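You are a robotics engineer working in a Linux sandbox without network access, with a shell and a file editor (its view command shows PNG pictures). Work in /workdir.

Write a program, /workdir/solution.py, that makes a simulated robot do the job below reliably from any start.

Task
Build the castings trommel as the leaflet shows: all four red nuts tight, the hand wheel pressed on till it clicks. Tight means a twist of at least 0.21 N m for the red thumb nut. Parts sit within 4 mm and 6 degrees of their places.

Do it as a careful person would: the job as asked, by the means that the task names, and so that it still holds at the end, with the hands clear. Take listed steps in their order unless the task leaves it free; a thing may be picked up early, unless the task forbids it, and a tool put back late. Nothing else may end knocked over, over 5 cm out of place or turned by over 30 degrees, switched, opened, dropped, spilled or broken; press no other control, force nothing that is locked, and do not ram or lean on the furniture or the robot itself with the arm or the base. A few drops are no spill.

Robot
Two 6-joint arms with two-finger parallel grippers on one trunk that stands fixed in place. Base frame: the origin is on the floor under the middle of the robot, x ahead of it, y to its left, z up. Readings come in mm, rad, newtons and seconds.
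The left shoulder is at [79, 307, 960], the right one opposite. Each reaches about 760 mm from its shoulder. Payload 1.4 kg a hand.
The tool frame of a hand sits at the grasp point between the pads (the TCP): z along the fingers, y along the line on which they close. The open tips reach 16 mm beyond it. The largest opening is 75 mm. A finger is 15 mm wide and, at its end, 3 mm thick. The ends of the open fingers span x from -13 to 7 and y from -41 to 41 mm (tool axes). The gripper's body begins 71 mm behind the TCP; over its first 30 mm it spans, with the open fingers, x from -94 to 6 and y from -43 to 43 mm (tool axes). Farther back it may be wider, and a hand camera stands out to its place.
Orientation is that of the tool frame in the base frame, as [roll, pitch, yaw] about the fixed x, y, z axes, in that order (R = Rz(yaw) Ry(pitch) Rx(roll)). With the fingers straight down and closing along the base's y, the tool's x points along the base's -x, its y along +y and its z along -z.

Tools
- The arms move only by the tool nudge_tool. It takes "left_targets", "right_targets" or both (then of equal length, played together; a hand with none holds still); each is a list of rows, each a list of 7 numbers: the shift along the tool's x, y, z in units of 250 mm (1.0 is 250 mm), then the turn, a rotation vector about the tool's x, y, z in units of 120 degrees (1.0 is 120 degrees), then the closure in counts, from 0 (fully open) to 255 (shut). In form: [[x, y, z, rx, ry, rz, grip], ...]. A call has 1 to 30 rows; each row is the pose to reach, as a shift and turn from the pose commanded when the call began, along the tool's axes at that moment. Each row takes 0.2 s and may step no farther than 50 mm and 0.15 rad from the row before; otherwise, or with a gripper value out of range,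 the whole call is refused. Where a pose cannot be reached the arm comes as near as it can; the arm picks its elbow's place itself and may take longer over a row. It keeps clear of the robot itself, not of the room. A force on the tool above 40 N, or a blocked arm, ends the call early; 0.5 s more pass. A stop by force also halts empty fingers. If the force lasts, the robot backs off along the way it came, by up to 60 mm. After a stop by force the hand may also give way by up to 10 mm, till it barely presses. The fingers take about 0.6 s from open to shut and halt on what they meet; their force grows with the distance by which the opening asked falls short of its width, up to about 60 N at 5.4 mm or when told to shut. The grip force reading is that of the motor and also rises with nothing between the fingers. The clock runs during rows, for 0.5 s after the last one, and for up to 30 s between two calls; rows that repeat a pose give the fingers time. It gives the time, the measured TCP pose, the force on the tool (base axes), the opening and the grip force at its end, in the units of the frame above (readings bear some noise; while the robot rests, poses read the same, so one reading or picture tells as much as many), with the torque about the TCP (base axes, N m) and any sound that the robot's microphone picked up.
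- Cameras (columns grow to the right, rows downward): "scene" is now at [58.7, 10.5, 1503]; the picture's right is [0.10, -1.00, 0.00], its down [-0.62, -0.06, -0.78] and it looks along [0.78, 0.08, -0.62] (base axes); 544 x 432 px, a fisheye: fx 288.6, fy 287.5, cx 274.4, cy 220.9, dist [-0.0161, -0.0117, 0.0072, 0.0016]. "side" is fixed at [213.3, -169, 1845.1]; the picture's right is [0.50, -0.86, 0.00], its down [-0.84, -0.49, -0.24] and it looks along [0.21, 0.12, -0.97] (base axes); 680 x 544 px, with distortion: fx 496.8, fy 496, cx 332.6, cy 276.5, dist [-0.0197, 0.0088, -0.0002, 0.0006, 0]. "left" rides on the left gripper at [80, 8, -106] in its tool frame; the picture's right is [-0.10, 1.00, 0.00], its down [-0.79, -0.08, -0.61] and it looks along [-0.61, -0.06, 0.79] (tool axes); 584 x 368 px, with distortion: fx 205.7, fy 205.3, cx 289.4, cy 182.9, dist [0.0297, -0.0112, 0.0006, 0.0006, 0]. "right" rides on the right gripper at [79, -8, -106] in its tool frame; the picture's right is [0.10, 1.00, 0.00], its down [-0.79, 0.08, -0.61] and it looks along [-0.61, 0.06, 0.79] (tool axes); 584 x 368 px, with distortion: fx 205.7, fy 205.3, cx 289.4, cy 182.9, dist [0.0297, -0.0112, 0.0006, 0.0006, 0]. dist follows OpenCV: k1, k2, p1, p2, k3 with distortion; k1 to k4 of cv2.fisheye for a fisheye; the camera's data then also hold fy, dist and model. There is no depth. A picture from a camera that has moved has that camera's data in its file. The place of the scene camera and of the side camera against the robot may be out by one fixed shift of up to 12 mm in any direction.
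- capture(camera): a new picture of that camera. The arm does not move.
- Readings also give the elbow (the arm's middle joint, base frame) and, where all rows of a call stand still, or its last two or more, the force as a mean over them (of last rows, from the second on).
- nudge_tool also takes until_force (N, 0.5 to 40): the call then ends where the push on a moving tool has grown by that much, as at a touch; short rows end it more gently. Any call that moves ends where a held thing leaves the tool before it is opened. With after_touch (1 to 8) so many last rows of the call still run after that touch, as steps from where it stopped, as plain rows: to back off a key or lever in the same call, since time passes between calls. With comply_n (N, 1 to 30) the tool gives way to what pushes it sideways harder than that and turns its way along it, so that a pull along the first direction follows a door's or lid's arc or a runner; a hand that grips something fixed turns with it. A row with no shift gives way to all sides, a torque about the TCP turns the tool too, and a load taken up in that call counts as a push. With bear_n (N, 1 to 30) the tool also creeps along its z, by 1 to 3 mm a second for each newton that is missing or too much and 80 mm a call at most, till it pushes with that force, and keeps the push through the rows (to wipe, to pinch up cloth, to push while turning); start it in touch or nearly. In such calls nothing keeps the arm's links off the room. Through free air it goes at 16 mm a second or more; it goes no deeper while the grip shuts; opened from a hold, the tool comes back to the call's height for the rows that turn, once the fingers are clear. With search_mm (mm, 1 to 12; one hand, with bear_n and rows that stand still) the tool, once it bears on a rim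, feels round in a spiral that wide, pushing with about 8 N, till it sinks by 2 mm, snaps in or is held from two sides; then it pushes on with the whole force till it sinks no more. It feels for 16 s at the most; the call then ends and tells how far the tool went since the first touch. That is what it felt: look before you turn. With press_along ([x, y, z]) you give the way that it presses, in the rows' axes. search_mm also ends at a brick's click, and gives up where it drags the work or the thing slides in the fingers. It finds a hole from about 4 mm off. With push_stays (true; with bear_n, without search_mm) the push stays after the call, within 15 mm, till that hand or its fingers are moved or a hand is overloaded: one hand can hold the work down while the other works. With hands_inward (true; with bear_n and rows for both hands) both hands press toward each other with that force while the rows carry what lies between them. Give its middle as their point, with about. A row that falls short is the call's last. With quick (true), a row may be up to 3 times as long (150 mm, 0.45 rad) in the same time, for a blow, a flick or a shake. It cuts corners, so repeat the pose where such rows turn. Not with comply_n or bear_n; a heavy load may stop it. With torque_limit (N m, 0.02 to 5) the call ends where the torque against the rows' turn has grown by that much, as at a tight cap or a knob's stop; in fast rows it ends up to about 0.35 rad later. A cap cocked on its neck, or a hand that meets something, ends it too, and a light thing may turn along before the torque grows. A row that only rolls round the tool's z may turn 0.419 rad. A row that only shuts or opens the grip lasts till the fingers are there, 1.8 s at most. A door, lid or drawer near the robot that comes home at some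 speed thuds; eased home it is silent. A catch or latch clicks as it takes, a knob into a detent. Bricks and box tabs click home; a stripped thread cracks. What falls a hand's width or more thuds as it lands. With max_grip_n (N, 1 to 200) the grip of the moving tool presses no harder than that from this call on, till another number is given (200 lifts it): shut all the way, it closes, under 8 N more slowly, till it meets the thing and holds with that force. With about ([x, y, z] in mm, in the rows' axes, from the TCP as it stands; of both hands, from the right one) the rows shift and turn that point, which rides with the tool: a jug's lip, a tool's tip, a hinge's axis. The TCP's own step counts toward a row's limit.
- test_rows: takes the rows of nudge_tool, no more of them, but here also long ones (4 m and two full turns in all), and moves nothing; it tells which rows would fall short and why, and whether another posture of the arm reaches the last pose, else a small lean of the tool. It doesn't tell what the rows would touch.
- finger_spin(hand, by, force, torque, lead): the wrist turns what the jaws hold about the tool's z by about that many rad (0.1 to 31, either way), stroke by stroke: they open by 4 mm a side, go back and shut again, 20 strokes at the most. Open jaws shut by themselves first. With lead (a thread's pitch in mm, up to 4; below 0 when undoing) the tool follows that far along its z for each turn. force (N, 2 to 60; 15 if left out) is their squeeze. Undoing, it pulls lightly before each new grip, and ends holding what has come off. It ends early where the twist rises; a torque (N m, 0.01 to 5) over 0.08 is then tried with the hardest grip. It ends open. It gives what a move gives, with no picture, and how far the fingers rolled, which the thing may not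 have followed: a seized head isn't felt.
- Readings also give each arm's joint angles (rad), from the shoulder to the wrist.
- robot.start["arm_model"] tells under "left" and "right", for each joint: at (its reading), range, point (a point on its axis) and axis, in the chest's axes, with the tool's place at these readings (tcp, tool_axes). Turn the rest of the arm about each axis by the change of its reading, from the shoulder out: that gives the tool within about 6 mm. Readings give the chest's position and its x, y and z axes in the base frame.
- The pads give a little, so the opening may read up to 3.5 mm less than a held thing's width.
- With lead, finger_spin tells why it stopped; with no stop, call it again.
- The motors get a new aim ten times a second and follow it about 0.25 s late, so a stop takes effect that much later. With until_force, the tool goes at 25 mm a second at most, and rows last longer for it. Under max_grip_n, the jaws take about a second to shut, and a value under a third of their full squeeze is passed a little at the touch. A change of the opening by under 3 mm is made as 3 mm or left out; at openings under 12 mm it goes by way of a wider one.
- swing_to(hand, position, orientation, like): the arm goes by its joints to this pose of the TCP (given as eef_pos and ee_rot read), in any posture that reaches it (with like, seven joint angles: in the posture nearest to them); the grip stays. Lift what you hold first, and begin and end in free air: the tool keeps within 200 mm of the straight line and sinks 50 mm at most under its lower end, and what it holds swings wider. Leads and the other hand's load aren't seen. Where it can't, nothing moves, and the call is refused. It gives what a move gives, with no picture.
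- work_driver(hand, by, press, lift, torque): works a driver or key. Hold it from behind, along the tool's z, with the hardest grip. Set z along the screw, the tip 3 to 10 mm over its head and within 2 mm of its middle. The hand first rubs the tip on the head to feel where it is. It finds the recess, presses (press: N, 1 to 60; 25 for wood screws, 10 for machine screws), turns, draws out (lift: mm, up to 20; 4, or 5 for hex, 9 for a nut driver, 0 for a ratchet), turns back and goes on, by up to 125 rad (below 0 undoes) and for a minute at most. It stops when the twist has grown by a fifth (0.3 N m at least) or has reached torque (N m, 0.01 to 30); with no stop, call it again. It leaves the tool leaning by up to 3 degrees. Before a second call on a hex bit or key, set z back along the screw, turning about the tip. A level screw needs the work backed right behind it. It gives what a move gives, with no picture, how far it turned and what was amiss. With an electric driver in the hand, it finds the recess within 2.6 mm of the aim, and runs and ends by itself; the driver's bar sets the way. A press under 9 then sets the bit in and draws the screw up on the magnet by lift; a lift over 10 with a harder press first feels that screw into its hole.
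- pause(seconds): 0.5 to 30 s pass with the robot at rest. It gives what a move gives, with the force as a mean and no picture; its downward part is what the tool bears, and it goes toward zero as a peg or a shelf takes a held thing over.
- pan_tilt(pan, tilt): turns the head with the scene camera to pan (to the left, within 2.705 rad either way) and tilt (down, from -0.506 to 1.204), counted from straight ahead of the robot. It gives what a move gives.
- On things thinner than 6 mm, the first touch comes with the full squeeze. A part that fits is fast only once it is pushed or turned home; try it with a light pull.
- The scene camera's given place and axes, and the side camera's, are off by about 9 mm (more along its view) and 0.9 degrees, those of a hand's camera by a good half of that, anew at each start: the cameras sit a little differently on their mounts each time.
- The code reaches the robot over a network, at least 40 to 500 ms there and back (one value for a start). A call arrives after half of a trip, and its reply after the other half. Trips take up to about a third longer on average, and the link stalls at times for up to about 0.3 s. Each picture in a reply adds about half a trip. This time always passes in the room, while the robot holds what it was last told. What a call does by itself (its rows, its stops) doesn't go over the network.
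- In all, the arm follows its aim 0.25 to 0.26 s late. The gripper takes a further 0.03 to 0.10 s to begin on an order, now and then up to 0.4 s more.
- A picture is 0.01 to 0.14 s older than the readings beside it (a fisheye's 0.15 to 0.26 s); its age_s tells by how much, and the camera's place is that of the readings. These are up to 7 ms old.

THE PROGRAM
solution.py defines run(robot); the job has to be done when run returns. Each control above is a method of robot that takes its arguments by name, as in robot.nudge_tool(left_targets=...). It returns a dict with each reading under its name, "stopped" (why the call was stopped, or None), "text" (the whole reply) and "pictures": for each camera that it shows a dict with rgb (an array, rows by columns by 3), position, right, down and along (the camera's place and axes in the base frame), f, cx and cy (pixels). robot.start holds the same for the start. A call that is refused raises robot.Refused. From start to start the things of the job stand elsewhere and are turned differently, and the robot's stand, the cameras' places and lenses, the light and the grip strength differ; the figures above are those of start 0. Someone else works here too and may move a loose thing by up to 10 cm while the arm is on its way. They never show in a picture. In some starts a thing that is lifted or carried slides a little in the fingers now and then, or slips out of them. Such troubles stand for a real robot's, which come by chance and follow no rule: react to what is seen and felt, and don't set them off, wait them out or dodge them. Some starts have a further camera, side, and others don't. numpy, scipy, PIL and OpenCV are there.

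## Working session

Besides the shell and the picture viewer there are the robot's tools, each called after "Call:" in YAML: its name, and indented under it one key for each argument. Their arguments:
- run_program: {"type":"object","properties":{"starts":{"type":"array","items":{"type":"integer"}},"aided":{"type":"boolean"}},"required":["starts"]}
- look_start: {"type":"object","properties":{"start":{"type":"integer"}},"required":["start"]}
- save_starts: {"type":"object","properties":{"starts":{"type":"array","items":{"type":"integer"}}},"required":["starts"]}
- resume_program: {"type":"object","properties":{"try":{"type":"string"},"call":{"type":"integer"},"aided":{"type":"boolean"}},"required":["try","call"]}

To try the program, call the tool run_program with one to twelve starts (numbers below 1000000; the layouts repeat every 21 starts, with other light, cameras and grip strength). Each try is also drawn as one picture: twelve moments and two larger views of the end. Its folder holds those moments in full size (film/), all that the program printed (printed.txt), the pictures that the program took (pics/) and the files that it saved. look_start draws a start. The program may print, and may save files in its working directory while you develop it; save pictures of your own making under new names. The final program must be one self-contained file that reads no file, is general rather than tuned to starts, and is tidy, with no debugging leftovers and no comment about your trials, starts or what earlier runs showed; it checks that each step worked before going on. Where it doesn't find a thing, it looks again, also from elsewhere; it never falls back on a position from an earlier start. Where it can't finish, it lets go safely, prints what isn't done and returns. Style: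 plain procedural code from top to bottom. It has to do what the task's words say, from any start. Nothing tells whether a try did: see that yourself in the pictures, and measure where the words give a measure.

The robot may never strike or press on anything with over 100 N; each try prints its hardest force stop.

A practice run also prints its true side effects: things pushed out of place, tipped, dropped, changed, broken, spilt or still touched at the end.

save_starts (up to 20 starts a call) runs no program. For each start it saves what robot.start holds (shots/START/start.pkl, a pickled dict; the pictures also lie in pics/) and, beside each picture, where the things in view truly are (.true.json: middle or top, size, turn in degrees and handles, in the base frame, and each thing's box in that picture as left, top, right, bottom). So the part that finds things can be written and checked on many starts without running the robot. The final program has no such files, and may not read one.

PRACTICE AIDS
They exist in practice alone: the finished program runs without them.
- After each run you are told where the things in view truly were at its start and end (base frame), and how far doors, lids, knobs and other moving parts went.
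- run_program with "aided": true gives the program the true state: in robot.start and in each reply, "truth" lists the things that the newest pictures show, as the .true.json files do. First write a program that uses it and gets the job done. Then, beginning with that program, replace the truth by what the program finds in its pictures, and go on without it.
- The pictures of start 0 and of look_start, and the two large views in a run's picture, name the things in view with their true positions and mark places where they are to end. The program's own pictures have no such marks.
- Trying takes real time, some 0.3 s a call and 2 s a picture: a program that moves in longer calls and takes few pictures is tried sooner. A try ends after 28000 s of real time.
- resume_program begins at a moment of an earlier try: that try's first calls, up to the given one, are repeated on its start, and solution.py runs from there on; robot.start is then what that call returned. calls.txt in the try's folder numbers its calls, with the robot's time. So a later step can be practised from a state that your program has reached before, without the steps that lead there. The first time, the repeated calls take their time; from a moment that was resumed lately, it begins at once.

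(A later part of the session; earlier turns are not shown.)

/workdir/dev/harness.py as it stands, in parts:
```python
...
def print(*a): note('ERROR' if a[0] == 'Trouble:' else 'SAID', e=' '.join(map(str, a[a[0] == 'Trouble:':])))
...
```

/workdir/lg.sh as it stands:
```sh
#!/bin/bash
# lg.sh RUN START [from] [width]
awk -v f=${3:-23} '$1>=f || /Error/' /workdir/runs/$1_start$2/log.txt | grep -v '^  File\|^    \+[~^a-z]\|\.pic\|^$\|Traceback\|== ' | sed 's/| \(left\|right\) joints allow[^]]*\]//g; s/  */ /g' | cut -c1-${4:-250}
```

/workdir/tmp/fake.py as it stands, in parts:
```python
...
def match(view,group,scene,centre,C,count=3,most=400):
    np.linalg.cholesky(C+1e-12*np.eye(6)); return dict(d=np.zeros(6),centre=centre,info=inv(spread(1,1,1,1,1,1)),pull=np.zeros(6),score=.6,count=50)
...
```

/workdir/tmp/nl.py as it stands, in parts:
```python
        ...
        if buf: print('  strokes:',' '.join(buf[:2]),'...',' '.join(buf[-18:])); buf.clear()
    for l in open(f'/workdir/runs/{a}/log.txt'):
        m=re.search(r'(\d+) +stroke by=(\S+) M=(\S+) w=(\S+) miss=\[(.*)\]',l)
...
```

Call:
run_program:
  starts: [1050,1053,1054,1056,1057,1060,1061,1063,1065,1068,1069,1070]
  aided: true

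```text
start 1050: the program ran to its end; ended at 1376 s after 599 calls; force stops 0; side effects: drum on the floor; picture: runs/014_start1050/film.png
truly, at the start (base frame, mm): trommel bed plate middle [530.0, -30.0, 810.0], turned -90.0 degrees; roller stand middle [393.0, 178.0, 775.0], turned -92.0 degrees; white brush post middle [513.0, -230.0, 796.0], turned -92.0 degrees; roller stand middle [392.0, 262.0, 775.0], turned -104.0 degrees; white brush post middle [511.0, -280.0, 796.0], turned -92.0 degrees; yellow roller middle [505.0, 177.0, 769.0], turned -92.0 degrees; yellow roller middle [507.0, 239.0, 769.0], turned -92.0 degrees; yellow roller middle [570.0, 174.0, 769.0], turned -92.0 degrees; yellow roller middle [573.0, 236.0, 769.0], turned -92.0 degrees; black catch pan middle [373.0, -496.0, 764.0], turned -172.0 degrees; orange catch pan middle [403.0, -362.0, 765.0], turned -92.0 degrees; white catch pan middle [490.0, -481.0, 765.0], turned 52.0 degrees; mesh brush middle [650.0, -399.0, 757.0], turned -15.0 degrees; mesh drum middle [597.0, 378.0, 851.0], turned 178.0 degrees; feed hopper middle [439.0, 425.0, 814.0], turned -144.0 degrees; red thumb nut middle [660.0, -213.0, 757.0], turned -105.0 degrees
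truly, at the end (base frame, mm): trommel bed plate middle [501.0, -60.0, 810.0], turned -30.0 degrees; roller stand middle [427.0, -16.0, 780.0], turned -30.0 degrees; white brush post middle [514.0, -237.0, 796.0], turned -92.0 degrees; roller stand middle [574.0, -103.0, 780.0], turned -31.0 degrees; white brush post middle [512.0, -287.0, 796.0], turned -92.0 degrees; yellow roller middle [460.0, 47.0, 839.0], turned -47.0 degrees; yellow roller middle [420.0, 91.0, 822.0], turned -47.0 degrees; yellow roller middle [594.0, -67.0, 799.0], turned -30.0 degrees; yellow roller middle [468.0, 136.0, 822.0], turned -47.0 degrees; black catch pan middle [373.0, -503.0, 764.0], turned -172.0 degrees; orange catch pan middle [404.0, -369.0, 765.0], turned -92.0 degrees; white catch pan middle [491.0, -488.0, 765.0], turned 52.0 degrees; mesh brush middle [650.0, -405.0, 757.0], turned -15.0 degrees; mesh drum middle [-130.0, 675.0, 56.0], turned 11.0 degrees; feed hopper middle [434.0, 425.0, 764.0], turned -74.0 degrees; red thumb nut middle [661.0, -220.0, 757.0], turned -105.0 degrees

start 1053: the program ran to its end; ended at 2049 s after 882 calls; force stops 0; side effects: none; picture: runs/014_start1053/film.png
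truly, at the start (base frame, mm): trommel bed plate middle [466.0, 172.0, 810.0], turned -90.0 degrees; roller stand middle [364.0, 369.0, 775.0], turned -89.0 degrees; white brush post middle [460.0, -27.0, 796.0], turned -90.0 degrees; roller stand middle [363.0, 431.0, 775.0], turned -89.0 degrees; white brush post middle [460.0, -77.0, 796.0], turned -90.0 degrees; yellow roller middle [475.0, 375.0, 769.0], turned -89.0 degrees; yellow roller middle [474.0, 437.0, 769.0], turned -89.0 degrees; yellow roller middle [541.0, 376.0, 769.0], turned -89.0 degrees; yellow roller middle [540.0, 438.0, 769.0], turned -89.0 degrees; black catch pan middle [321.0, -269.0, 765.0], turned -65.0 degrees; orange catch pan middle [355.0, -163.0, 765.0], turned -90.0 degrees; white catch pan middle [517.0, -260.0, 765.0], turned 119.0 degrees; mesh brush middle [620.0, -247.0, 757.0], turned -86.0 degrees; mesh drum middle [605.0, 545.0, 851.0], turned -61.0 degrees; feed hopper middle [382.0, 621.0, 814.0], turned 96.0 degrees; red thumb nut middle [309.0, -13.0, 757.0], turned 30.0 degrees
truly, at the end (base frame, mm): trommel bed plate middle [466.0, 172.0, 810.0], turned -90.0 degrees; roller stand middle [467.0, 257.0, 780.0], turned -91.0 degrees; white brush post middle [543.0, 217.0, 801.0], turned -1.0 degrees; roller stand middle [466.0, 86.0, 780.0], turned -90.0 degrees; white brush post middle [541.0, 126.0, 801.0], turned 14.0 degrees; yellow roller middle [509.0, 88.0, 799.0], turned -90.0 degrees; yellow roller middle [509.0, 258.0, 799.0], turned -91.0 degrees; yellow roller middle [423.0, 88.0, 799.0], turned -90.0 degrees; yellow roller middle [424.0, 258.0, 799.0], turned -91.0 degrees; black catch pan middle [467.0, 207.0, 770.0], turned -91.0 degrees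; orange catch pan middle [467.0, 136.0, 770.0], turned -91.0 degrees; white catch pan middle [464.0, 45.0, 770.0], turned 90.0 degrees; mesh brush middle [533.0, 171.0, 856.0], turned -89.0 degrees; mesh drum middle [466.0, 161.0, 855.0], turned 180.0 degrees; feed hopper middle [466.0, 297.0, 819.0], turned -90.0 degrees; red thumb nut middle [466.0, 87.0, 774.0], turned 33.0 degrees

start 1054: the program ran to its end; ended at 1719 s after 688 calls; force stops 0; side effects: none; picture: runs/014_start1054/film.png
truly, at the start (base frame, mm): trommel bed plate middle [530.0, 70.0, 810.0], turned -90.0 degrees; roller stand middle [410.0, 267.0, 775.0], turned -90.0 degrees; white brush post middle [510.0, -127.0, 796.0], turned -90.0 degrees; roller stand middle [327.0, 460.0, 773.0], turned 161.0 degrees; white brush post middle [510.0, -177.0, 796.0], turned -90.0 degrees; yellow roller middle [521.0, 270.0, 769.0], turned -90.0 degrees; yellow roller middle [521.0, 332.0, 769.0], turned -90.0 degrees; yellow roller middle [587.0, 270.0, 769.0], turned -90.0 degrees; yellow roller middle [587.0, 332.0, 769.0], turned -90.0 degrees; black catch pan middle [449.0, -375.0, 765.0], turned 161.0 degrees; orange catch pan middle [392.0, -259.0, 765.0], turned 86.0 degrees; white catch pan middle [594.0, -356.0, 765.0], turned -114.0 degrees; mesh brush middle [654.0, -225.0, 757.0], turned -90.0 degrees; mesh drum middle [703.0, 443.0, 849.0], turned -125.0 degrees; feed hopper middle [388.0, 338.0, 814.0], turned -103.0 degrees; red thumb nut middle [372.0, -127.0, 757.0], turned -90.0 degrees
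truly, at the end (base frame, mm): trommel bed plate middle [436.0, 68.0, 810.0], turned -89.0 degrees; roller stand middle [435.0, 153.0, 780.0], turned -89.0 degrees; white brush post middle [512.0, 114.0, 801.0], turned -19.0 degrees; roller stand middle [438.0, -17.0, 780.0], turned 92.0 degrees; white brush post middle [513.0, 24.0, 801.0], turned 15.0 degrees; yellow roller middle [481.0, -16.0, 799.0], turned -88.0 degrees; yellow roller middle [478.0, 154.0, 799.0], turned -89.0 degrees; yellow roller middle [395.0, -17.0, 799.0], turned -88.0 degrees; yellow roller middle [392.0, 154.0, 799.0], turned -89.0 degrees; black catch pan middle [436.0, 102.0, 770.0], turned -88.0 degrees; orange catch pan middle [437.0, 33.0, 770.0], turned 91.0 degrees; white catch pan middle [439.0, -58.0, 770.0], turned -88.0 degrees; mesh brush middle [503.0, 70.0, 856.0], turned -88.0 degrees; mesh drum middle [437.0, 57.0, 855.0], turned -179.0 degrees; feed hopper middle [433.0, 192.0, 819.0], turned -89.0 degrees; red thumb nut middle [434.0, 153.0, 774.0], turned -87.0 degrees

start 1056: the program ran to its end; ended at 1011 s after 430 calls; force stops 0; side effects: none; picture: runs/014_start1056/film.png
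truly, at the start (base frame, mm): trommel bed plate middle [530.0, 20.0, 810.0], turned -90.0 degrees; roller stand middle [340.0, 185.0, 775.0], turned -1.0 degrees; white brush post middle [489.0, -200.0, 796.0], turned -87.0 degrees; roller stand middle [408.0, 300.0, 775.0], turned 0.0 degrees; white brush post middle [492.0, -250.0, 796.0], turned -87.0 degrees; yellow roller middle [504.0, 217.0, 769.0], turned -90.0 degrees; yellow roller middle [504.0, 279.0, 769.0], turned -90.0 degrees; yellow roller middle [570.0, 217.0, 769.0], turned -90.0 degrees; yellow roller middle [570.0, 279.0, 769.0], turned -90.0 degrees; black catch pan middle [432.0, -420.0, 765.0], turned 96.0 degrees; orange catch pan middle [392.0, -342.0, 765.0], turned -87.0 degrees; white catch pan middle [651.0, -419.0, 765.0], turned 102.0 degrees; mesh brush middle [613.0, -245.0, 757.0], turned 99.0 degrees; mesh drum middle [599.0, 497.0, 849.0], turned 146.0 degrees; feed hopper middle [366.0, 575.0, 764.0], turned -126.0 degrees; red thumb nut middle [375.0, -142.0, 748.0], turned -89.0 degrees
truly, at the end (base frame, mm): trommel bed plate middle [424.0, 10.0, 810.0], turned -90.0 degrees; roller stand middle [425.0, -76.0, 780.0], turned 90.0 degrees; white brush post middle [489.0, -200.0, 796.0], turned -87.0 degrees; roller stand middle [422.0, 95.0, 780.0], turned 90.0 degrees; white brush post middle [492.0, -250.0, 796.0], turned -87.0 degrees; yellow roller middle [467.0, -77.0, 799.0], turned -90.0 degrees; yellow roller middle [465.0, 94.0, 799.0], turned -90.0 degrees; yellow roller middle [383.0, -78.0, 799.0], turned -90.0 degrees; yellow roller middle [380.0, 96.0, 799.0], turned -90.0 degrees; black catch pan middle [445.0, -3.0, 789.0], turned -19.0 degrees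; orange catch pan middle [392.0, -342.0, 765.0], turned -87.0 degrees; white catch pan middle [651.0, -419.0, 765.0], turned 102.0 degrees; mesh brush middle [613.0, -245.0, 757.0], turned 99.0 degrees; mesh drum middle [599.0, 497.0, 849.0], turned 146.0 degrees; feed hopper middle [366.0, 575.0, 764.0], turned -126.0 degrees; red thumb nut middle [392.0, -503.0, 748.0], turned -145.0 degrees

start 1057: the program ran to its end; ended at 1968 s after 749 calls; force stops 1, the hardest at 40 N; side effects: none; picture: runs/014_start1057/film.png
truly, at the start (base frame, mm): trommel bed plate middle [502.0, 28.0, 810.0], turned 8.0 degrees; roller stand middle [399.0, 216.0, 775.0], turned -89.0 degrees; white brush post middle [505.0, -172.0, 796.0], turned -93.0 degrees; roller stand middle [346.0, 361.0, 775.0], turned 177.0 degrees; white brush post middle [503.0, -222.0, 796.0], turned -93.0 degrees; yellow roller middle [510.0, 221.0, 769.0], turned -89.0 degrees; yellow roller middle [509.0, 283.0, 769.0], turned -89.0 degrees; yellow roller middle [576.0, 222.0, 769.0], turned -89.0 degrees; yellow roller middle [575.0, 284.0, 769.0], turned -89.0 degrees; black catch pan middle [390.0, -393.0, 765.0], turned -93.0 degrees; orange catch pan middle [394.0, -303.0, 765.0], turned -93.0 degrees; white catch pan middle [530.0, -408.0, 765.0], turned -93.0 degrees; mesh brush middle [663.0, -271.0, 757.0], turned 178.0 degrees; mesh drum middle [539.0, 387.0, 851.0], turned 110.0 degrees; feed hopper middle [412.0, 332.0, 814.0], turned 97.0 degrees; red thumb nut middle [444.0, -148.0, 757.0], turned -28.0 degrees
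truly, at the end (base frame, mm): trommel bed plate middle [431.0, 21.0, 810.0], turned -91.0 degrees; roller stand middle [431.0, 107.0, 780.0], turned -91.0 degrees; white brush post middle [508.0, 65.0, 801.0], turned 14.0 degrees; roller stand middle [431.0, -64.0, 780.0], turned 89.0 degrees; white brush post middle [507.0, -24.0, 801.0], turned 21.0 degrees; yellow roller middle [474.0, -63.0, 799.0], turned -91.0 degrees; yellow roller middle [474.0, 107.0, 799.0], turned -91.0 degrees; yellow roller middle [389.0, -63.0, 799.0], turned -91.0 degrees; yellow roller middle [389.0, 108.0, 799.0], turned -91.0 degrees; black catch pan middle [432.0, 55.0, 770.0], turned -90.0 degrees; orange catch pan middle [432.0, -13.0, 770.0], turned -91.0 degrees; white catch pan middle [429.0, -106.0, 770.0], turned -91.0 degrees; mesh brush middle [498.0, 21.0, 856.0], turned -89.0 degrees; mesh drum middle [431.0, 10.0, 855.0], turned 0.0 degrees; feed hopper middle [433.0, 146.0, 819.0], turned -91.0 degrees; red thumb nut middle [507.0, -25.0, 872.0], turned -77.0 degrees

start 1060: the program ran to its end; ended at 1761 s after 744 calls; force stops 0; side effects: none; picture: runs/014_start1060/film.png
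truly, at the start (base frame, mm): trommel bed plate middle [504.0, 24.0, 810.0], turned -170.0 degrees; roller stand middle [405.0, 249.0, 775.0], turned 20.0 degrees; white brush post middle [508.0, -147.0, 796.0], turned -90.0 degrees; roller stand middle [410.0, 492.0, 755.0], turned 88.0 degrees; white brush post middle [508.0, -197.0, 796.0], turned -90.0 degrees; yellow roller middle [515.0, 185.0, 769.0], turned -90.0 degrees; yellow roller middle [516.0, 247.0, 769.0], turned -90.0 degrees; yellow roller middle [581.0, 185.0, 769.0], turned -90.0 degrees; yellow roller middle [582.0, 247.0, 769.0], turned -90.0 degrees; black catch pan middle [402.0, -390.0, 765.0], turned -106.0 degrees; orange catch pan middle [403.0, -283.0, 765.0], turned -90.0 degrees; white catch pan middle [647.0, -417.0, 764.0], turned -30.0 degrees; mesh brush middle [652.0, -245.0, 757.0], turned -90.0 degrees; mesh drum middle [562.0, 392.0, 851.0], turned -1.0 degrees; feed hopper middle [692.0, 309.0, 805.0], turned 30.0 degrees; red thumb nut middle [340.0, -148.0, 757.0], turned 3.0 degrees
truly, at the end (base frame, mm): trommel bed plate middle [416.0, 17.0, 810.0], turned -91.0 degrees; roller stand middle [418.0, 103.0, 780.0], turned 89.0 degrees; white brush post middle [493.0, 62.0, 801.0], turned -31.0 degrees; roller stand middle [416.0, -68.0, 780.0], turned 89.0 degrees; white brush post middle [492.0, -28.0, 801.0], turned -1.0 degrees; yellow roller middle [459.0, -68.0, 799.0], turned -91.0 degrees; yellow roller middle [461.0, 102.0, 799.0], turned -91.0 degrees; yellow roller middle [374.0, -68.0, 799.0], turned -91.0 degrees; yellow roller middle [376.0, 103.0, 799.0], turned -91.0 degrees; black catch pan middle [418.0, 52.0, 770.0], turned 89.0 degrees; orange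 catch pan middle [417.0, -16.0, 770.0], turned 89.0 degrees; white catch pan middle [416.0, -108.0, 770.0], turned 89.0 degrees; mesh brush middle [483.0, 17.0, 856.0], turned -89.0 degrees; mesh drum middle [417.0, 6.0, 855.0], turned -1.0 degrees; feed hopper middle [418.0, 141.0, 819.0], turned -91.0 degrees; red thumb nut middle [492.0, -29.0, 872.0], turned 43.0 degrees

start 1061: the program ran to its end; ended at 1752 s after 673 calls; force stops 0; side effects: none; picture: runs/014_start1061/film.png
truly, at the start (base frame, mm): trommel bed plate middle [454.0, 18.0, 810.0], turned -89.0 degrees; roller stand middle [310.0, 217.0, 775.0], turned -90.0 degrees; white brush post middle [410.0, -177.0, 796.0], turned -90.0 degrees; roller stand middle [270.0, 285.0, 775.0], turned 96.0 degrees; white brush post middle [410.0, -227.0, 796.0], turned -90.0 degrees; yellow roller middle [421.0, 220.0, 769.0], turned -90.0 degrees; yellow roller middle [421.0, 282.0, 769.0], turned -90.0 degrees; yellow roller middle [487.0, 220.0, 769.0], turned -90.0 degrees; yellow roller middle [487.0, 282.0, 769.0], turned -90.0 degrees; black catch pan middle [315.0, -414.0, 765.0], turned 75.0 degrees; orange catch pan middle [305.0, -313.0, 765.0], turned -90.0 degrees; white catch pan middle [461.0, -433.0, 765.0], turned 53.0 degrees; mesh brush middle [571.0, -405.0, 757.0], turned 91.0 degrees; mesh drum middle [507.0, 499.0, 849.0], turned -78.0 degrees; feed hopper middle [252.0, 426.0, 814.0], turned -65.0 degrees; red thumb nut middle [272.0, -177.0, 757.0], turned -90.0 degrees
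truly, at the end (base frame, mm): trommel bed plate middle [409.0, 18.0, 810.0], turned -90.0 degrees; roller stand middle [409.0, 103.0, 780.0], turned -90.0 degrees; white brush post middle [485.0, 64.0, 801.0], turned -1.0 degrees; roller stand middle [410.0, -67.0, 780.0], turned -90.0 degrees; white brush post middle [484.0, -27.0, 801.0], turned 15.0 degrees; yellow roller middle [453.0, -68.0, 799.0], turned -90.0 degrees; yellow roller middle [452.0, 102.0, 799.0], turned -90.0 degrees; yellow roller middle [367.0, -68.0, 799.0], turned -90.0 degrees; yellow roller middle [367.0, 102.0, 799.0], turned -90.0 degrees; black catch pan middle [408.0, 51.0, 770.0], turned -90.0 degrees; orange catch pan middle [410.0, -15.0, 770.0], turned -90.0 degrees; white catch pan middle [410.0, -109.0, 770.0], turned 90.0 degrees; mesh brush middle [475.0, 17.0, 856.0], turned -90.0 degrees; mesh drum middle [410.0, 5.0, 855.0], turned -178.0 degrees; feed hopper middle [408.0, 142.0, 819.0], turned -90.0 degrees; red thumb nut middle [409.0, -67.0, 774.0], turned 151.0 degrees

start 1063: the program ran to its end; ended at 1898 s after 775 calls; force stops 0; side effects: none; picture: runs/014_start1063/film.png
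truly, at the start (base frame, mm): trommel bed plate middle [447.0, 118.0, 810.0], turned -9.0 degrees; roller stand middle [338.0, 277.0, 773.0], turned -107.0 degrees; white brush post middle [465.0, -63.0, 796.0], turned -93.0 degrees; roller stand middle [355.0, 377.0, 775.0], turned -88.0 degrees; white brush post middle [462.0, -113.0, 796.0], turned -93.0 degrees; yellow roller middle [469.0, 321.0, 769.0], turned -88.0 degrees; yellow roller middle [467.0, 383.0, 769.0], turned -88.0 degrees; yellow roller middle [535.0, 323.0, 769.0], turned -88.0 degrees; yellow roller middle [533.0, 385.0, 769.0], turned -88.0 degrees; black catch pan middle [333.0, -316.0, 765.0], turned 36.0 degrees; orange catch pan middle [353.0, -194.0, 765.0], turned -93.0 degrees; white catch pan middle [456.0, -333.0, 764.0], turned -9.0 degrees; mesh brush middle [603.0, -277.0, 757.0], turned -103.0 degrees; mesh drum middle [511.0, 515.0, 851.0], turned -73.0 degrees; feed hopper middle [313.0, 507.0, 814.0], turned -61.0 degrees; red thumb nut middle [339.0, -70.0, 757.0], turned 70.0 degrees
truly, at the end (base frame, mm): trommel bed plate middle [384.0, 129.0, 810.0], turned -90.0 degrees; roller stand middle [383.0, 43.0, 780.0], turned -90.0 degrees; white brush post middle [460.0, 174.0, 801.0], turned -25.0 degrees; roller stand middle [384.0, 214.0, 780.0], turned -89.0 degrees; white brush post middle [460.0, 83.0, 801.0], turned 1.0 degrees; yellow roller middle [426.0, 44.0, 799.0], turned -90.0 degrees; yellow roller middle [427.0, 214.0, 799.0], turned -90.0 degrees; yellow roller middle [340.0, 45.0, 799.0], turned -90.0 degrees; yellow roller middle [341.0, 214.0, 799.0], turned -90.0 degrees; black catch pan middle [385.0, 164.0, 770.0], turned 90.0 degrees;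 orange catch pan middle [387.0, 94.0, 773.0], turned -91.0 degrees; white catch pan middle [385.0, 2.0, 770.0], turned -90.0 degrees; mesh brush middle [451.0, 129.0, 856.0], turned -90.0 degrees; mesh drum middle [383.0, 116.0, 855.0], turned 180.0 degrees; feed hopper middle [384.0, 253.0, 819.0], turned -90.0 degrees; red thumb nut middle [384.0, 214.0, 774.0], turned 62.0 degrees

start 1065: the program ran to its end; ended at 826 s after 315 calls; force stops 0; side effects: trommel nut1 is still touched; picture: runs/014_start1065/film.png
truly, at the start (base frame, mm): trommel bed plate middle [505.0, -72.0, 810.0], turned -170.0 degrees; roller stand middle [372.0, 133.0, 774.0], turned 8.0 degrees; white brush post middle [510.0, -227.0, 796.0], turned -90.0 degrees; roller stand middle [409.0, 244.0, 775.0], turned -100.0 degrees; white brush post middle [510.0, -277.0, 796.0], turned -90.0 degrees; yellow roller middle [514.0, 180.0, 769.0], turned -87.0 degrees; yellow roller middle [511.0, 242.0, 769.0], turned -87.0 degrees; yellow roller middle [580.0, 184.0, 769.0], turned -87.0 degrees; yellow roller middle [577.0, 246.0, 769.0], turned -87.0 degrees; black catch pan middle [398.0, -498.0, 763.0], turned -98.0 degrees; orange catch pan middle [405.0, -363.0, 765.0], turned -90.0 degrees; white catch pan middle [540.0, -484.0, 765.0], turned -14.0 degrees; mesh brush middle [654.0, -325.0, 757.0], turned -90.0 degrees; mesh drum middle [541.0, 357.0, 851.0], turned -168.0 degrees; feed hopper middle [331.0, 361.0, 814.0], turned 164.0 degrees; red thumb nut middle [589.0, -269.0, 757.0], turned 15.0 degrees
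truly, at the end (base frame, mm): trommel bed plate middle [469.0, 93.0, 810.0], turned 62.0 degrees; roller stand middle [509.0, 169.0, 780.0], turned -118.0 degrees; white brush post middle [512.0, -233.0, 796.0], turned -90.0 degrees; roller stand middle [429.0, 18.0, 780.0], turned 62.0 degrees; white brush post middle [512.0, -283.0, 796.0], turned -90.0 degrees; yellow roller middle [494.0, 302.0, 769.0], turned -84.0 degrees; yellow roller middle [488.0, 363.0, 769.0], turned -84.0 degrees; yellow roller middle [559.0, 309.0, 769.0], turned -84.0 degrees; yellow roller middle [552.0, 369.0, 769.0], turned -84.0 degrees; black catch pan middle [401.0, -505.0, 763.0], turned -97.0 degrees; orange catch pan middle [408.0, -369.0, 765.0], turned -90.0 degrees; white catch pan middle [543.0, -490.0, 765.0], turned -14.0 degrees; mesh brush middle [656.0, -330.0, 757.0], turned -90.0 degrees; mesh drum middle [514.0, 478.0, 851.0], turned -166.0 degrees; feed hopper middle [356.0, 532.0, 766.0], turned 170.0 degrees; red thumb nut middle [591.0, -275.0, 757.0], turned 16.0 degrees

start 1068: the program ran to its end; ended at 1446 s after 718 calls; force stops 4, the hardest at 40 N; side effects: trommel bed is still touched; picture: runs/014_start1068/film.png
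truly, at the start (base frame, mm): trommel bed plate middle [514.0, 128.0, 810.0], turned 154.0 degrees; roller stand middle [397.0, 572.0, 775.0], turned -83.0 degrees; white brush post middle [512.0, -64.0, 796.0], turned -90.0 degrees; roller stand middle [395.0, 366.0, 775.0], turned 50.0 degrees; white brush post middle [512.0, -114.0, 796.0], turned -90.0 degrees; yellow roller middle [521.0, 320.0, 769.0], turned -90.0 degrees; yellow roller middle [521.0, 382.0, 769.0], turned -90.0 degrees; yellow roller middle [587.0, 320.0, 769.0], turned -90.0 degrees; yellow roller middle [587.0, 382.0, 769.0], turned -90.0 degrees; black catch pan middle [408.0, -290.0, 765.0], turned -90.0 degrees; orange catch pan middle [408.0, -200.0, 765.0], turned -90.0 degrees; white catch pan middle [575.0, -309.0, 765.0], turned 109.0 degrees; mesh brush middle [656.0, -162.0, 757.0], turned -90.0 degrees; mesh drum middle [627.0, 597.0, 849.0], turned 153.0 degrees; feed hopper middle [747.0, 492.0, 764.0], turned -74.0 degrees; red thumb nut middle [509.0, -236.0, 757.0], turned -136.0 degrees
truly, at the end (base frame, mm): trommel bed plate middle [266.0, -134.0, 802.0], turned 57.0 degrees; roller stand middle [318.0, -63.0, 784.0], turned 57.0 degrees; white brush post middle [413.0, -429.0, 787.0], turned -75.0 degrees; roller stand middle [227.0, -204.0, 762.0], turned -123.0 degrees; white brush post middle [558.0, -169.0, 796.0], turned -85.0 degrees; yellow roller middle [506.0, 337.0, 769.0], turned -93.0 degrees; yellow roller middle [509.0, 399.0, 769.0], turned -93.0 degrees; yellow roller middle [572.0, 334.0, 769.0], turned -93.0 degrees; yellow roller middle [575.0, 395.0, 769.0], turned -93.0 degrees; black catch pan middle [468.0, -352.0, 765.0], turned -85.0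 degrees; orange catch pan middle [460.0, -262.0, 765.0], turned -85.0 degrees; white catch pan middle [636.0, -357.0, 765.0], turned 114.0 degrees; mesh brush middle [705.0, -203.0, 757.0], turned -85.0 degrees; mesh drum middle [627.0, 607.0, 849.0], turned 150.0 degrees; feed hopper middle [747.0, 492.0, 764.0], turned -74.0 degrees; red thumb nut middle [564.0, -290.0, 757.0], turned -132.0 degrees

start 1069: the program ran to its end; ended at 1879 s after 739 calls; force stops 1, the hardest at 47 N; side effects: none; picture: runs/014_start1069/film.png
truly, at the start (base frame, mm): trommel bed plate middle [385.0, 149.0, 810.0], turned 177.0 degrees; roller stand middle [299.0, 303.0, 775.0], turned -90.0 degrees; white brush post middle [397.0, -62.0, 796.0], turned -87.0 degrees; roller stand middle [263.0, 407.0, 775.0], turned 63.0 degrees; white brush post middle [400.0, -112.0, 796.0], turned -87.0 degrees; yellow roller middle [410.0, 305.0, 769.0], turned -90.0 degrees; yellow roller middle [411.0, 367.0, 769.0], turned -90.0 degrees; yellow roller middle [476.0, 305.0, 769.0], turned -90.0 degrees; yellow roller middle [477.0, 367.0, 769.0], turned -90.0 degrees; black catch pan middle [304.0, -293.0, 765.0], turned -87.0 degrees; orange catch pan middle [299.0, -203.0, 765.0], turned -87.0 degrees; white catch pan middle [468.0, -330.0, 763.0], turned -95.0 degrees; mesh brush middle [546.0, -153.0, 757.0], turned -87.0 degrees; mesh drum middle [550.0, 500.0, 851.0], turned -173.0 degrees; feed hopper middle [385.0, 472.0, 814.0], turned -96.0 degrees; red thumb nut middle [245.0, -112.0, 757.0], turned 58.0 degrees
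truly, at the end (base frame, mm): trommel bed plate middle [427.0, 118.0, 810.0], turned -88.0 degrees; roller stand middle [424.0, 203.0, 780.0], turned 92.0 degrees; white brush post middle [501.0, 166.0, 801.0], turned -27.0 degrees; roller stand middle [430.0, 33.0, 780.0], turned 92.0 degrees; white brush post middle [504.0, 76.0, 801.0], turned 1.0 degrees; yellow roller middle [388.0, 31.0, 799.0], turned -88.0 degrees; yellow roller middle [382.0, 200.0, 799.0], turned -88.0 degrees; yellow roller middle [473.0, 33.0, 799.0], turned -88.0 degrees; yellow roller middle [467.0, 206.0, 799.0], turned -88.0 degrees; black catch pan middle [426.0, 151.0, 770.0], turned -88.0 degrees; orange catch pan middle [427.0, 83.0, 770.0], turned -88.0 degrees; white catch pan middle [431.0, -8.0, 770.0], turned -88.0 degrees; mesh brush middle [493.0, 120.0, 856.0], turned -87.0 degrees; mesh drum middle [352.0, 349.0, 796.0], turned 88.0 degrees; feed hopper middle [363.0, -194.0, 814.0], turned 89.0 degrees; red thumb nut middle [504.0, 76.0, 872.0], turned 43.0 degrees

start 1070: the program ran to its end; ended at 1801 s after 714 calls; force stops 0; side effects: none; picture: runs/014_start1070/film.png
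truly, at the start (base frame, mm): trommel bed plate middle [581.0, 68.0, 810.0], turned -88.0 degrees; roller stand middle [466.0, 440.0, 775.0], turned -175.0 degrees; white brush post middle [510.0, -127.0, 796.0], turned -90.0 degrees; roller stand middle [373.0, 315.0, 775.0], turned -149.0 degrees; white brush post middle [510.0, -177.0, 796.0], turned -90.0 degrees; yellow roller middle [515.0, 283.0, 769.0], turned -92.0 degrees; yellow roller middle [518.0, 345.0, 769.0], turned -92.0 degrees; yellow roller middle [581.0, 280.0, 769.0], turned -92.0 degrees; yellow roller middle [584.0, 342.0, 769.0], turned -92.0 degrees; black catch pan middle [405.0, -353.0, 765.0], turned -90.0 degrees; orange catch pan middle [405.0, -263.0, 765.0], turned -90.0 degrees; white catch pan middle [587.0, -377.0, 765.0], turned -19.0 degrees; mesh brush middle [673.0, -237.0, 757.0], turned 157.0 degrees; mesh drum middle [593.0, 528.0, 851.0], turned 127.0 degrees; feed hopper middle [359.0, 461.0, 814.0], turned -116.0 degrees; red thumb nut middle [423.0, -162.0, 757.0], turned -78.0 degrees
truly, at the end (base frame, mm): trommel bed plate middle [404.0, 66.0, 810.0], turned -80.0 degrees; roller stand middle [418.0, -18.0, 780.0], turned 100.0 degrees; white brush post middle [471.0, 123.0, 801.0], turned 10.0 degrees; roller stand middle [391.0, 149.0, 780.0], turned -80.0 degrees; white brush post middle [487.0, 35.0, 801.0], turned 20.0 degrees; yellow roller middle [460.0, -10.0, 799.0], turned -80.0 degrees; yellow roller middle [433.0, 158.0, 799.0], turned -80.0 degrees; yellow roller middle [376.0, -24.0, 799.0], turned -80.0 degrees; yellow roller middle [348.0, 143.0, 799.0], turned -80.0 degrees; black catch pan middle [398.0, 99.0, 770.0], turned -79.0 degrees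; orange catch pan middle [410.0, 31.0, 770.0], turned 100.0 degrees; white catch pan middle [427.0, -58.0, 770.0], turned 100.0 degrees; mesh brush middle [471.0, 78.0, 856.0], turned -81.0 degrees; mesh drum middle [406.0, 54.0, 855.0], turned 9.0 degrees; feed hopper middle [382.0, 188.0, 819.0], turned -80.0 degrees; red thumb nut middle [389.0, 150.0, 774.0], turned -177.0 degrees
```

```bash
cd /workdir && cat > tmp/sm.py <<'EOF'
# summary of a run: python3 tmp/sm.py RUN [starts]
import sys,glob,re
for d in sorted(glob.glob('/workdir/runs/%s_start*'%sys.argv[1])):
    s=d.split('start')[-1]
    if sys.argv[2:] and s not in sys.argv[2:]: continue
    out=[];t0=0;last=None
    for l in open(d+'/log.txt'):
        m=re.match(r'\s*(\d+)\s+(\d+) (== (\w+) (\w+)|ERROR e=(.*)|SAID e=(.*)|CRASH|!! .*(heard[^|]*))',l)
        if not m: continue
        n,t=int(m[1]),int(m[2])
        if m[4]: out.append('%s%d%s'%(m[4][:2],t-t0,'' if m[5]=='True' else '!'));t0=t
        elif m[6]: e=m[6].replace('the ',''); out.append('[%d %s]'%(n,e[:38] if e!=last else '"')); last=e
        elif m[7]: out.append('=> '+m[7][:24])
        elif m[8]: out.append('<%d %s>'%(n,m[8][7:30].strip()))
        else: out.append('CRASH')
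    print(s,'L%d'%(int(s)%21),' '.join(out))
EOF
python3 tmp/sm.py 014; du -sh runs/014_start1050; df -h /workdir | tail -1
```

```text
1050 L0 ta47 pl113 st38 st35 nu166 [187 nut does not sit in its place] [214 nut is not where it was] nu412 ro67 <372 thud> <373 thud> [373 roller slipped out of fingers] [429 two boards were not found] [485 "] [542 "] [598 "] ro491! cl7 => Not done: roller, roller
1053 L3 ta44 pl0 st48 st31 nu197 [166 row 2 steps farther than a row can; no] [213 "] nu399 ro45 ro27 [374 roller does not go in] ro229 [476 "] ro164 bl60 or28 wh32 po47 po46 [610 brush slipped out of fingers] br152 nu148 nu141 dr65 [814 hopper slipped out of fingers] ho64 <866 snap> wh74 cl8 => The trommel is built.
1054 L4 ta49 pl118 st65 st41 nu245 nu232 ro35 ro32 ro37 ro33 bl36 or36 wh37 po52 po49 br61 nu169 nu223 dr34 ho47 <675 snap> wh79 cl9 => The trommel is built.
1056 L6 ta46 [51 nut is not where it was] pl193 st43 st34 nu229 nu222 ro31 ro29 ro57 ro50 [397 black_pan slipped out of fingers] [405 no hand can take black_pan] [413 "] [421 "] [429 "] bl72! cl5 => Not done: black_pan, ora
1057 L7 ta52 pl219 st43 st65 nu312 nu230 ro58 ro38 ro47 ro73 bl45 or40 wh50 po45 po45 br33 nu175 [590 nut is not where it was] nu201 dr39 ho55 <735 snap> wh94 cl9 => The trommel is built.
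1060 L10 ta49 pl192 st37 st61 nu230 [247 nut is not where it was] nu241 ro32 ro49 ro31 [401 fingers missed roller] ro55 bl39 or38 wh59 po42 po42 br57 nu156 nu178 dr36 ho34 <732 snap> wh95 cl8 => The trommel is built.
1061 L11 ta53 pl112 st39 st44 nu249 nu235 ro36 ro38 ro43 ro31 bl48 [359 no clear way for right arm] or74 wh40 po45 po64 br39 nu183 nu155 dr76 ho59 <662 snap> wh79 cl9 => The trommel is built.
1063 L13 ta52 pl194 st35 st38 nu148 [194 nut is not where it was] [349 a nut is not tight on its seat] [361 row 2 steps farther than a row can; no] nu484 ro35 ro30 ro58 ro37 bl36 or43 wh37 po48 po49 br50 nu153 nu145 dr73 ho67 <761 snap> wh77 cl9 => The trommel is built.
1065 L15 ta50 pl205 st51 st80 [211 a nut has come off] [232 no hand can take nut] [242 nut is not where it was] [252 "] [314 nut does not go in] nu435! [315 there is no free spot for nut] [315 "] [315 "] [315 "] [315 "] cl5! => Not done: nut, nut, roll
1068 L18 ta45 pl183 st45 st34 nu213 [488 a nut has come off] [516 nut is not where it was] [558 nut does not go in] [627 "] [716 nut does not sit in its place] nu924! cl2 => Not done: nut, roller, r
1069 L19 ta51 pl154 st42 st34 nu240 nu236 ro35 ro35 ro34 ro33 bl37 or34 wh33 po52 po45 br31 nu154 nu163 <581 thud> [582 drum slipped out of fingers] dr124 [664 hopper does not go in] [708 hopper is not where it was] [718 "] [728 "] [738 "] ho307! cl5 => Not done: hopper, wheel
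1070 L20 ta48 pl116 st39 st34 [206 a nut is not tight on its seat] nu507 nu224 ro33 ro28 ro33 ro32 bl39 or36 wh57 po41 po41 br32 nu128 nu173 dr35 ho37 <700 snap> wh80 cl8 => The trommel is built.
146M	runs/014_start1050
/dev/vda        252G  6.1G   76G   8% /
```

```bash
cd /workdir && cat tmp/nl.py; for s in 1050 1065 1068; do echo == $s; python3 tmp/nl.py 014_start$s | cut -c1-420 | head -24; done
```

```text
import sys,re
for a in sys.argv[1:]:
    print('==',a); buf=[]
    def fl():
        if buf: print('  strokes:',' '.join(buf[:2]),'...',' '.join(buf[-18:])); buf.clear()
    for l in open(f'/workdir/runs/{a}/log.txt'):
        m=re.search(r'(\d+) +stroke by=(\S+) M=(\S+) w=(\S+) miss=\[(.*)\]',l)
        if m: buf.append('%s:%d/%s/%.1f'%(m[2],100*float(m[3]),m[4][:4],float(m[5].split()[-1])));continue
        if re.search('snug|creep|nut height|plan strokes|ERROR|!!|Trouble',l): fl(); print(re.sub(' +',' ',l)[:260].rstrip())
    fl()
== 1050
== 014_start1050
 123 267 plan strokes hand=right cost=105.00 k=20 spot=False closing=-112.50
  strokes: 0.29:14/27.4/-0.0 0.58:8/27.4/-0.4 ... 1.17:9/29.0/-0.3 1.46:11/27.2/-0.4 1.75:6/28.0/-0.3 2.04:15/29.0/-0.6 2.33:10/28.3/-0.4 2.62:12/27.0/-0.9 2.92:9/29.0/-0.3 3.21:8/28.6/-0.4 3.50:-8/27.0/-0.9 3.79:12/28.7/-0.7 4.08:13/28.8/-0.5 4.38:14/27.0/-0.7 4.67:12/28.6/-0.6 4.96:8/29.1/-0.3 5.25:12/27.2/-0.5 5.54:8/27.2/-0.6 5.83:10/29.0/-0.2 6.12:43/28.3/0.9
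 155 388 snug w=27.20 r=[12 24 40 57 75 96]
 161 399 nut height h=0.25
 187 457 ERROR e=the nut does not sit in its place
 214 513 ERROR e=the nut is not where it was
 244 569 plan strokes hand=right cost=30.00 k=25 spot=False closing=-172.50
  strokes: 0.08:30/29.1/1.8 0.17:34/29.0/0.4 ... 4.83:24/28.4/1.7 4.92:33/29.0/0.7 5.00:24/28.8/0.1 5.08:31/27.3/0.5 5.17:24/29.1/0.4 5.25:9/28.7/-0.2 5.33:15/27.4/0.0 5.42:13/29.1/0.1 5.50:36/28.8/1.4 5.58:28/27.2/1.4 5.67:-1/27.7/0.2 5.75:70/29.3/1.9 5.83:33/27.4/1.7 5.92:22/29.0/1.5 6.00:38/28.7/2.5 6.08:76/27.7/3.5 6.17:34/27.9/2.2 6.25:62/27.9/2.3
 330 806 snug w=26.70 r=[ 58 57 26 49 74 100]
 334 811 nut height h=0.57
 372 897 !! nudge_tool stopped=stopped in row 16 (right hand): the held thing left the tool; the commanded pose is now the measured one text=right joints allow a turn about the tool's z of: [2.793, -1.396] | heard: thud | stopped in row 16 (right hand): the he
 373 898 !! nudge_tool stopped=None text=right joints allow a turn about the tool's z of: [2.793, -1.396] | heard: thud
 373 898 ERROR e=the roller slipped out of the fingers
 429 1013 ERROR e=the two boards were not found
 485 1131 ERROR e=the two boards were not found
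 542 1250 ERROR e=the two boards were not found
 598 1369 ERROR e=the two boards were not found
== 1065
== 014_start1065
 59 150 !! nudge_tool stopped=stopped in row 4 (right hand): the arm was blocked; the commanded pose is now the measured one text=left joints allow a turn about the tool's z of: [1.745, -2.269] | right joints allow a turn about the tool's z of: [2.443, -1.745]
 60 154 !! nudge_tool stopped=stopped in row 11 (right hand): the arm was blocked; the commanded pose is now the measured one text=left joints allow a turn about the tool's z of: [1.745, -2.269] | right joints allow a turn about the tool's z of: [2.443, -1.745
 178 422 plan strokes hand=left cost=157.50 k=20 spot=False closing=-112.50
  strokes: 0.44:16/28.5/0.1 0.88:14/28.8/0.1 ... 0.44:16/28.5/0.1 0.88:14/28.8/0.1 1.31:15/27.3/-0.4 1.75:15/29.1/-0.1 2.19:18/27.3/-0.1 2.62:15/28.5/0.1 3.06:15/28.2/-0.1 3.50:4/28.8/-0.3 3.94:13/27.6/-0.2 4.38:13/28.8/-0.2 4.81:12/27.3/0.1 5.25:10/27.9/-0.1 5.69:9/27.3/-1.0 6.12:41/27.6/1.4
 201 525 snug w=29.10 r=[ 10 81 107]
 211 552 ERROR e=a nut has come off
 232 594 ERROR e=no hand can take the nut
 242 625 ERROR e=the nut is not where it was
 252 643 ERROR e=the nut is not where it was
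 314 821 ERROR e=the nut does not go in
 315 826 ERROR e=there is no free spot for the nut
 315 826 ERROR e=there is no free spot for the nut
 315 826 ERROR e=there is no free spot for the nut
 315 826 ERROR e=there is no free spot for the nut
 315 826 ERROR e=there is no free spot for the nut
== 1068
== 014_start1068
 54 127 !! nudge_tool stopped=stopped in row 3 (left hand): the arm was blocked; the commanded pose is now the measured one text=left joints allow a turn about the tool's z of: [1.571, -2.618] | right joints allow a turn about the tool's z of: [1.92, -2.269] |
 55 131 !! nudge_tool stopped=stopped in row 11 (right hand): the arm was blocked; the commanded pose is now the measured one text=left joints allow a turn about the tool's z of: [1.571, -2.618] | right joints allow a turn about the tool's z of: [1.92, -2.269]
 56 134 !! nudge_tool stopped=stopped in row 9 (right hand): the arm was blocked; the commanded pose is now the measured one text=left joints allow a turn about the tool's z of: [1.571, -2.618] | right joints allow a turn about the tool's z of: [1.92, -2.094]
 57 138 !! nudge_tool stopped=stopped in row 14 (left hand): the arm was blocked; the commanded pose is now the measured one text=left joints allow a turn about the tool's z of: [1.571, -2.618] | right joints allow a turn about the tool's z of: [1.92, -2.269]
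 58 141 !! nudge_tool stopped=stopped in row 11 (right hand): the arm was blocked; the commanded pose is now the measured one text=left joints allow a turn about the tool's z of: [1.571, -2.618] | right joints allow a turn about the tool's z of: [1.92, -2.094]
 159 339 plan strokes hand=left cost=45.00 k=20 spot=False closing=-157.50
  strokes: 0.12:12/28.8/-0.1 0.25:12/28.8/0.0 ... 4.12:12/27.3/-0.1 4.25:13/27.3/0.0 4.38:11/27.3/-0.0 4.50:12/27.3/-0.1 4.62:20/27.3/0.1 4.75:16/27.3/0.1 4.88:15/27.3/-0.0 5.00:7/27.3/0.0 5.12:13/27.3/-0.1 5.25:12/27.3/0.0 5.38:13/27.3/0.1 5.50:13/27.3/-0.1 5.62:15/27.3/-0.0 5.75:14/27.3/0.2 5.88:13/27.3/-0.0 6.00:16/27.3/0.3 6.12:41/28.8/2.5 6.25:66/28.2/3.9
 220 515 snug w=28.80 r=[ 66 93 70 86 76 105]
 224 520 nut height h=0.54
 241 550 plan strokes hand=left cost=135.00 k=20 spot=False closing=-112.50
  strokes: 0.38:13/27.3/-0.0 0.75:17/28.8/0.4 ... 0.38:13/27.3/-0.0 0.75:17/28.8/0.4 1.12:13/29.1/0.5 1.50:87/26.7/5.7 1.87:15/27.9/1.2 2.25:10/0.00/0.8
 253 602 !! nudge_tool stopped=None text=left hand out of reach, approached as far as the arm can: row 1 (row 1: the arm can't take that pose from this posture; short by 0.0 mm and 0.087 rad) | left joints allow a turn about the tool's z of: [1.571, -2.618] |
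  strokes: 2.62:-6/37.5/0.2 3.00:8/0.00/0.7 ... 2.62:-6/37.5/0.2 3.00:8/0.00/0.7 3.38:13/0.00/0.1 3.75:14/0.00/0.1 4.12:6/0.00/0.2 4.50:15/0.00/0.3 4.88:9/0.00/0.2 5.25:10/0.00/0.1 5.62:13/0.00/0.1 6.00:10/0.00/0.1 6.38:10/0.00/0.2
 284 685 snug w=0.00 r=[ 9 8 5 8 8 8 9 6 6 5 7 18 7 4 9 14 7 6 3 12]
 308 710 snug w=0.00 r=[ 6 10 13 9 5 12 5 9 13 6 6 14 6 11 14 9 8 1 12 12]
 332 735 snug w=0.00 r=[ 6 6 9 6 8 9 6 6 19 8 14 7 6 16 11 8 10 15 11 13]
 356 759 snug w=0.00 r=[ 8 8 10 7 7 4 7 10 10 2 13 5 10 14 8 14 1 10 7 12]
 380 784 snug w=0.00 r=[ 8 7 7 6 10 7 -6 8 14 9 3 14 14 4 12 8 11 10 11 -2]
 404 809 snug w=0.00 r=[ 2 6 6 10 10 9 5 12 0 12 11 7 14 7 13 10 14 11 16 10]
 428 834 snug w=0.00 r=[ 9 9 5 8 11 5 12 7 10 9 8 6 10 11 9 13 12 10 11 3]
 452 859 snug w=0.00 r=[ 9 4 7 7 8 5 3 8 9 8 7 2 9 11 5 11 11 3 6 13]
 476 885 snug w=0.00 r=[ 5 9 4 10 7 7 4 14 9 11 15 8 12 8 15 12 8 12 18 9]
 481 892 !! nudge_tool stopped=None text=left hand out of reach, approached as far as the arm can: row 1 (row 1: the arm is stretched; short by 15.0 mm and 0.017 rad) | left joints allow a turn about the tool's z of: [1.396, 0.0] | stops so far: 5
```

```bash
cd /workdir && ./lg.sh 014 1068 224 170 | grep -v 'watch\|tall' | head -24; echo; ./lg.sh 014 1065 20 150 | grep -v 'watch\|tall\| stroke\|hover' | awk '$1<212' | sed 's/text=.*//' | awk '!/drag now/ || NR%3==0'
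```

```text
 224 520 nut height h=0.54
 225 520 plan nut hand=right cost=0.37 k=5 spot=False
 230 534 at grasp miss=[-1.4 -1.4 -1.1]
 231 535 shut width=28.80 due=27.60
 236 542 hover off=[0.1 2.4 8.2] attempt=0
 237 545 peck off=[ 0.3 -0.3 -8.5]
 238 546 down off=[1.6 1.2 0.4]
 241 550 misfit nut found=True shift=[1.2 0.5 1.1] turn=0.11
 241 550 plan strokes hand=left cost=135.00 k=20 spot=False closing=-112.50
 246 564 at grasp miss=[-0.6 -0.7 -0.5]
 247 568 stroke by=0.38 M=0.13 w=27.30 miss=[ 0.6 0.5 -3.9 0.5 -0.2 -0. ]
 248 575 stroke by=0.75 M=0.17 w=28.80 miss=[ 4.2 -2. 3.4 -0.4 -0.3 0.4]
 249 580 stroke by=1.12 M=0.13 w=29.10 miss=[ 4. -2.5 0.3 -0.5 -0.2 0.5]
 250 585 stroke by=1.50 M=0.87 w=26.70 miss=[-32.9 29.5 -0.3 8.7 5.8 5.7]
 251 595 stroke by=1.87 M=0.15 w=27.90 miss=[-26.3 -6.5 0.9 -0.8 6. 1.2]
 252 601 stroke by=2.25 M=0.10 w=0.00 miss=[-20.8 14.4 0.4 2.9 5.1 0.8]
 253 602 !! nudge_tool stopped=None text=left hand out of reach, approached as far as the arm can: row 1 (row 1: the arm can't take that pose from this posture; short by 
 253 602 stroke by=2.62 M=-0.06 w=37.50 miss=[-37.9 9.8 5.9 2.5 8.2 0.2]
 254 608 stroke by=3.00 M=0.08 w=0.00 miss=[ -0.9 15.9 -17.7 5.4 5.5 0.7]
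 255 615 stroke by=3.38 M=0.13 w=0.00 miss=[ 42.1 -13.7 -5.1 -0.9 -4.2 0.1]
 256 621 stroke by=3.75 M=0.14 w=0.00 miss=[ 42.2 -12.1 -6.2 -0.5 -3.8 0.1]
 257 627 stroke by=4.12 M=0.06 w=0.00 miss=[ 41.4 -12.7 -5.7 -0.5 -4. 0.2]
 258 633 stroke by=4.50 M=0.15 w=0.00 miss=[ 41.3 -12.3 -6.7 -0.4 -3.6 0.3]
 259 640 stroke by=4.88 M=0.09 w=0.00 miss=[ 41.1 -12.6 -6.7 -0.3 -3.8 0.2]

 23 50 ends fits=[54.5 43.4]
 23 50 board fit=41.22
 23 50 board fit=47.18
 23 50 found r=tab lea19 bed21 lef12 rig18 dru33 ora45 bla40 whe39 bru29 rol rol rol rol nut48 nut41 nut36 nut20 pos pos whi22 hop25 sta22 sta20 marks
 24 50 plan stand hand=left cost=inf k=4 spot=False
 28 84 at grasp miss=[0.3 0.5 0.6]
 29 85 shut width=29.10 due=30
 37 105 drag option cost=0.43 gap=64.17 tilts=[50. 40.]
 41 118 at grasp miss=[ 2.1 0.1 -1.6]
 46 130 at grasp miss=[1.3 1.6 0.1]
 49 135 drag now=[ 481.8 -67.2 -162.5] pull=5.96 F=[6.8 6.6] z=[1.6 0.1] w=[7.4 7.4]
 52 139 drag now=[ 473. -56.4 -153.7] pull=7.50 F=[8.8 8.5] z=[1.9 0.6] w=[7.4 7.4]
 55 143 drag now=[ 463.9 -45.4 -143.7] pull=9.07 F=[10.6 10.4] z=[1.6 1.1] w=[7.4 7.1]
 58 148 drag now=[ 453.3 -34.4 -128. ] pull=10.33 F=[11.8 11.7] z=[1.2 1.8] w=[7.4 7.4]
 59 150 !! nudge_tool stopped=stopped in row 4 (right hand): the arm was blocked; the commanded pose is now the measured one 
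 60 154 !! nudge_tool stopped=stopped in row 11 (right hand): the arm was blocked; the commanded pose is now the measured one 
 62 158 drag now=[456.6 -28.5 -90.5] pull=10.21 F=[11.8 11.8] z=[1.8 3.1] w=[7.4 7.1]
 69 169 dragged bed=[456.8 -28.5 -94.2] end=[455.4 -27.7 -90. ]
 69 169 drag option cost=0.00 gap=65.00 tilts=[40. 30.]
 73 180 at grasp miss=[ 3.6 -1. 0.4]
 78 190 at grasp miss=[2.8 1.2 0. ]
 81 194 drag now=[443. -26.1 -92.6] pull=5.97 F=[5.4 5. ] z=[1.4 1.2] w=[7.4 7.4]
 84 198 drag now=[416.9 -26.4 -91.1] pull=7.09 F=[6.6 6.1] z=[1.7 1. ] w=[7.4 7.1]
 92 210 dragged bed=[413.8 -26.9 -90.6] end=[410. -27.7 -90. ]
 112 255 ends fits=[51.9 41.1]
 112 255 board fit=46.85
 112 255 board fit=46.80
 112 255 found r=tab lea28 bed23 lef17 rig18 dru34 ora44 bla42 whe42 bru29 rol rol rol rol nut42 nut40 nut28 nut21 pos pos whi22 hop24 sta23 sta15? ma
 113 255 plan stand hand=left cost=0.56 k=5 spot=False
 117 281 at grasp miss=[-0.7 -1.1 0.7]
 118 283 shut width=28.80 due=30
 124 295 peck off=[-0.8 -2.2 -7.3]
 125 297 down off=[-2.7 -0.4 5.2]
 126 302 shaken off=[-1.1 -1.6 1.6]
 129 306 misfit stand found=True shift=[-1. -1.3 1. ] turn=0.35
 144 336 plan stand hand=left cost=1.58 k=6 spot=False
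 148 351 at grasp miss=[-4.5 5. -1.4]
 149 353 shut width=28.80 due=30
 155 369 peck off=[ 1.4 1.4 -0.5]
 156 375 rub off=[ -1.5 -1.4 -13.2]
 157 377 down off=[ 0.2 -0.7 5.5]
 158 382 shaken off=[-0.9 -1.2 0.6]
 161 386 misfit stand found=True shift=[ 0.5 -0.1 0.8] turn=0.22
 162 386 plan nut hand=right cost=0.41 k=7 spot=False
 167 402 at grasp miss=[ 1.3 -0.9 -0.2]
 168 404 shut width=27.60 due=27.60
 174 417 peck off=[ 0. -1.8 -4.7]
 175 418 down off=[1.3 0.6 0.5]
 178 422 misfit nut found=True shift=[-0.3 -0.7 1.1] turn=0.49
 183 437 at grasp miss=[0.9 0.4 0.9]
 201 525 snug w=29.10 r=[ 10 81 107]
 211 552 ERROR e=a nut has come off
```

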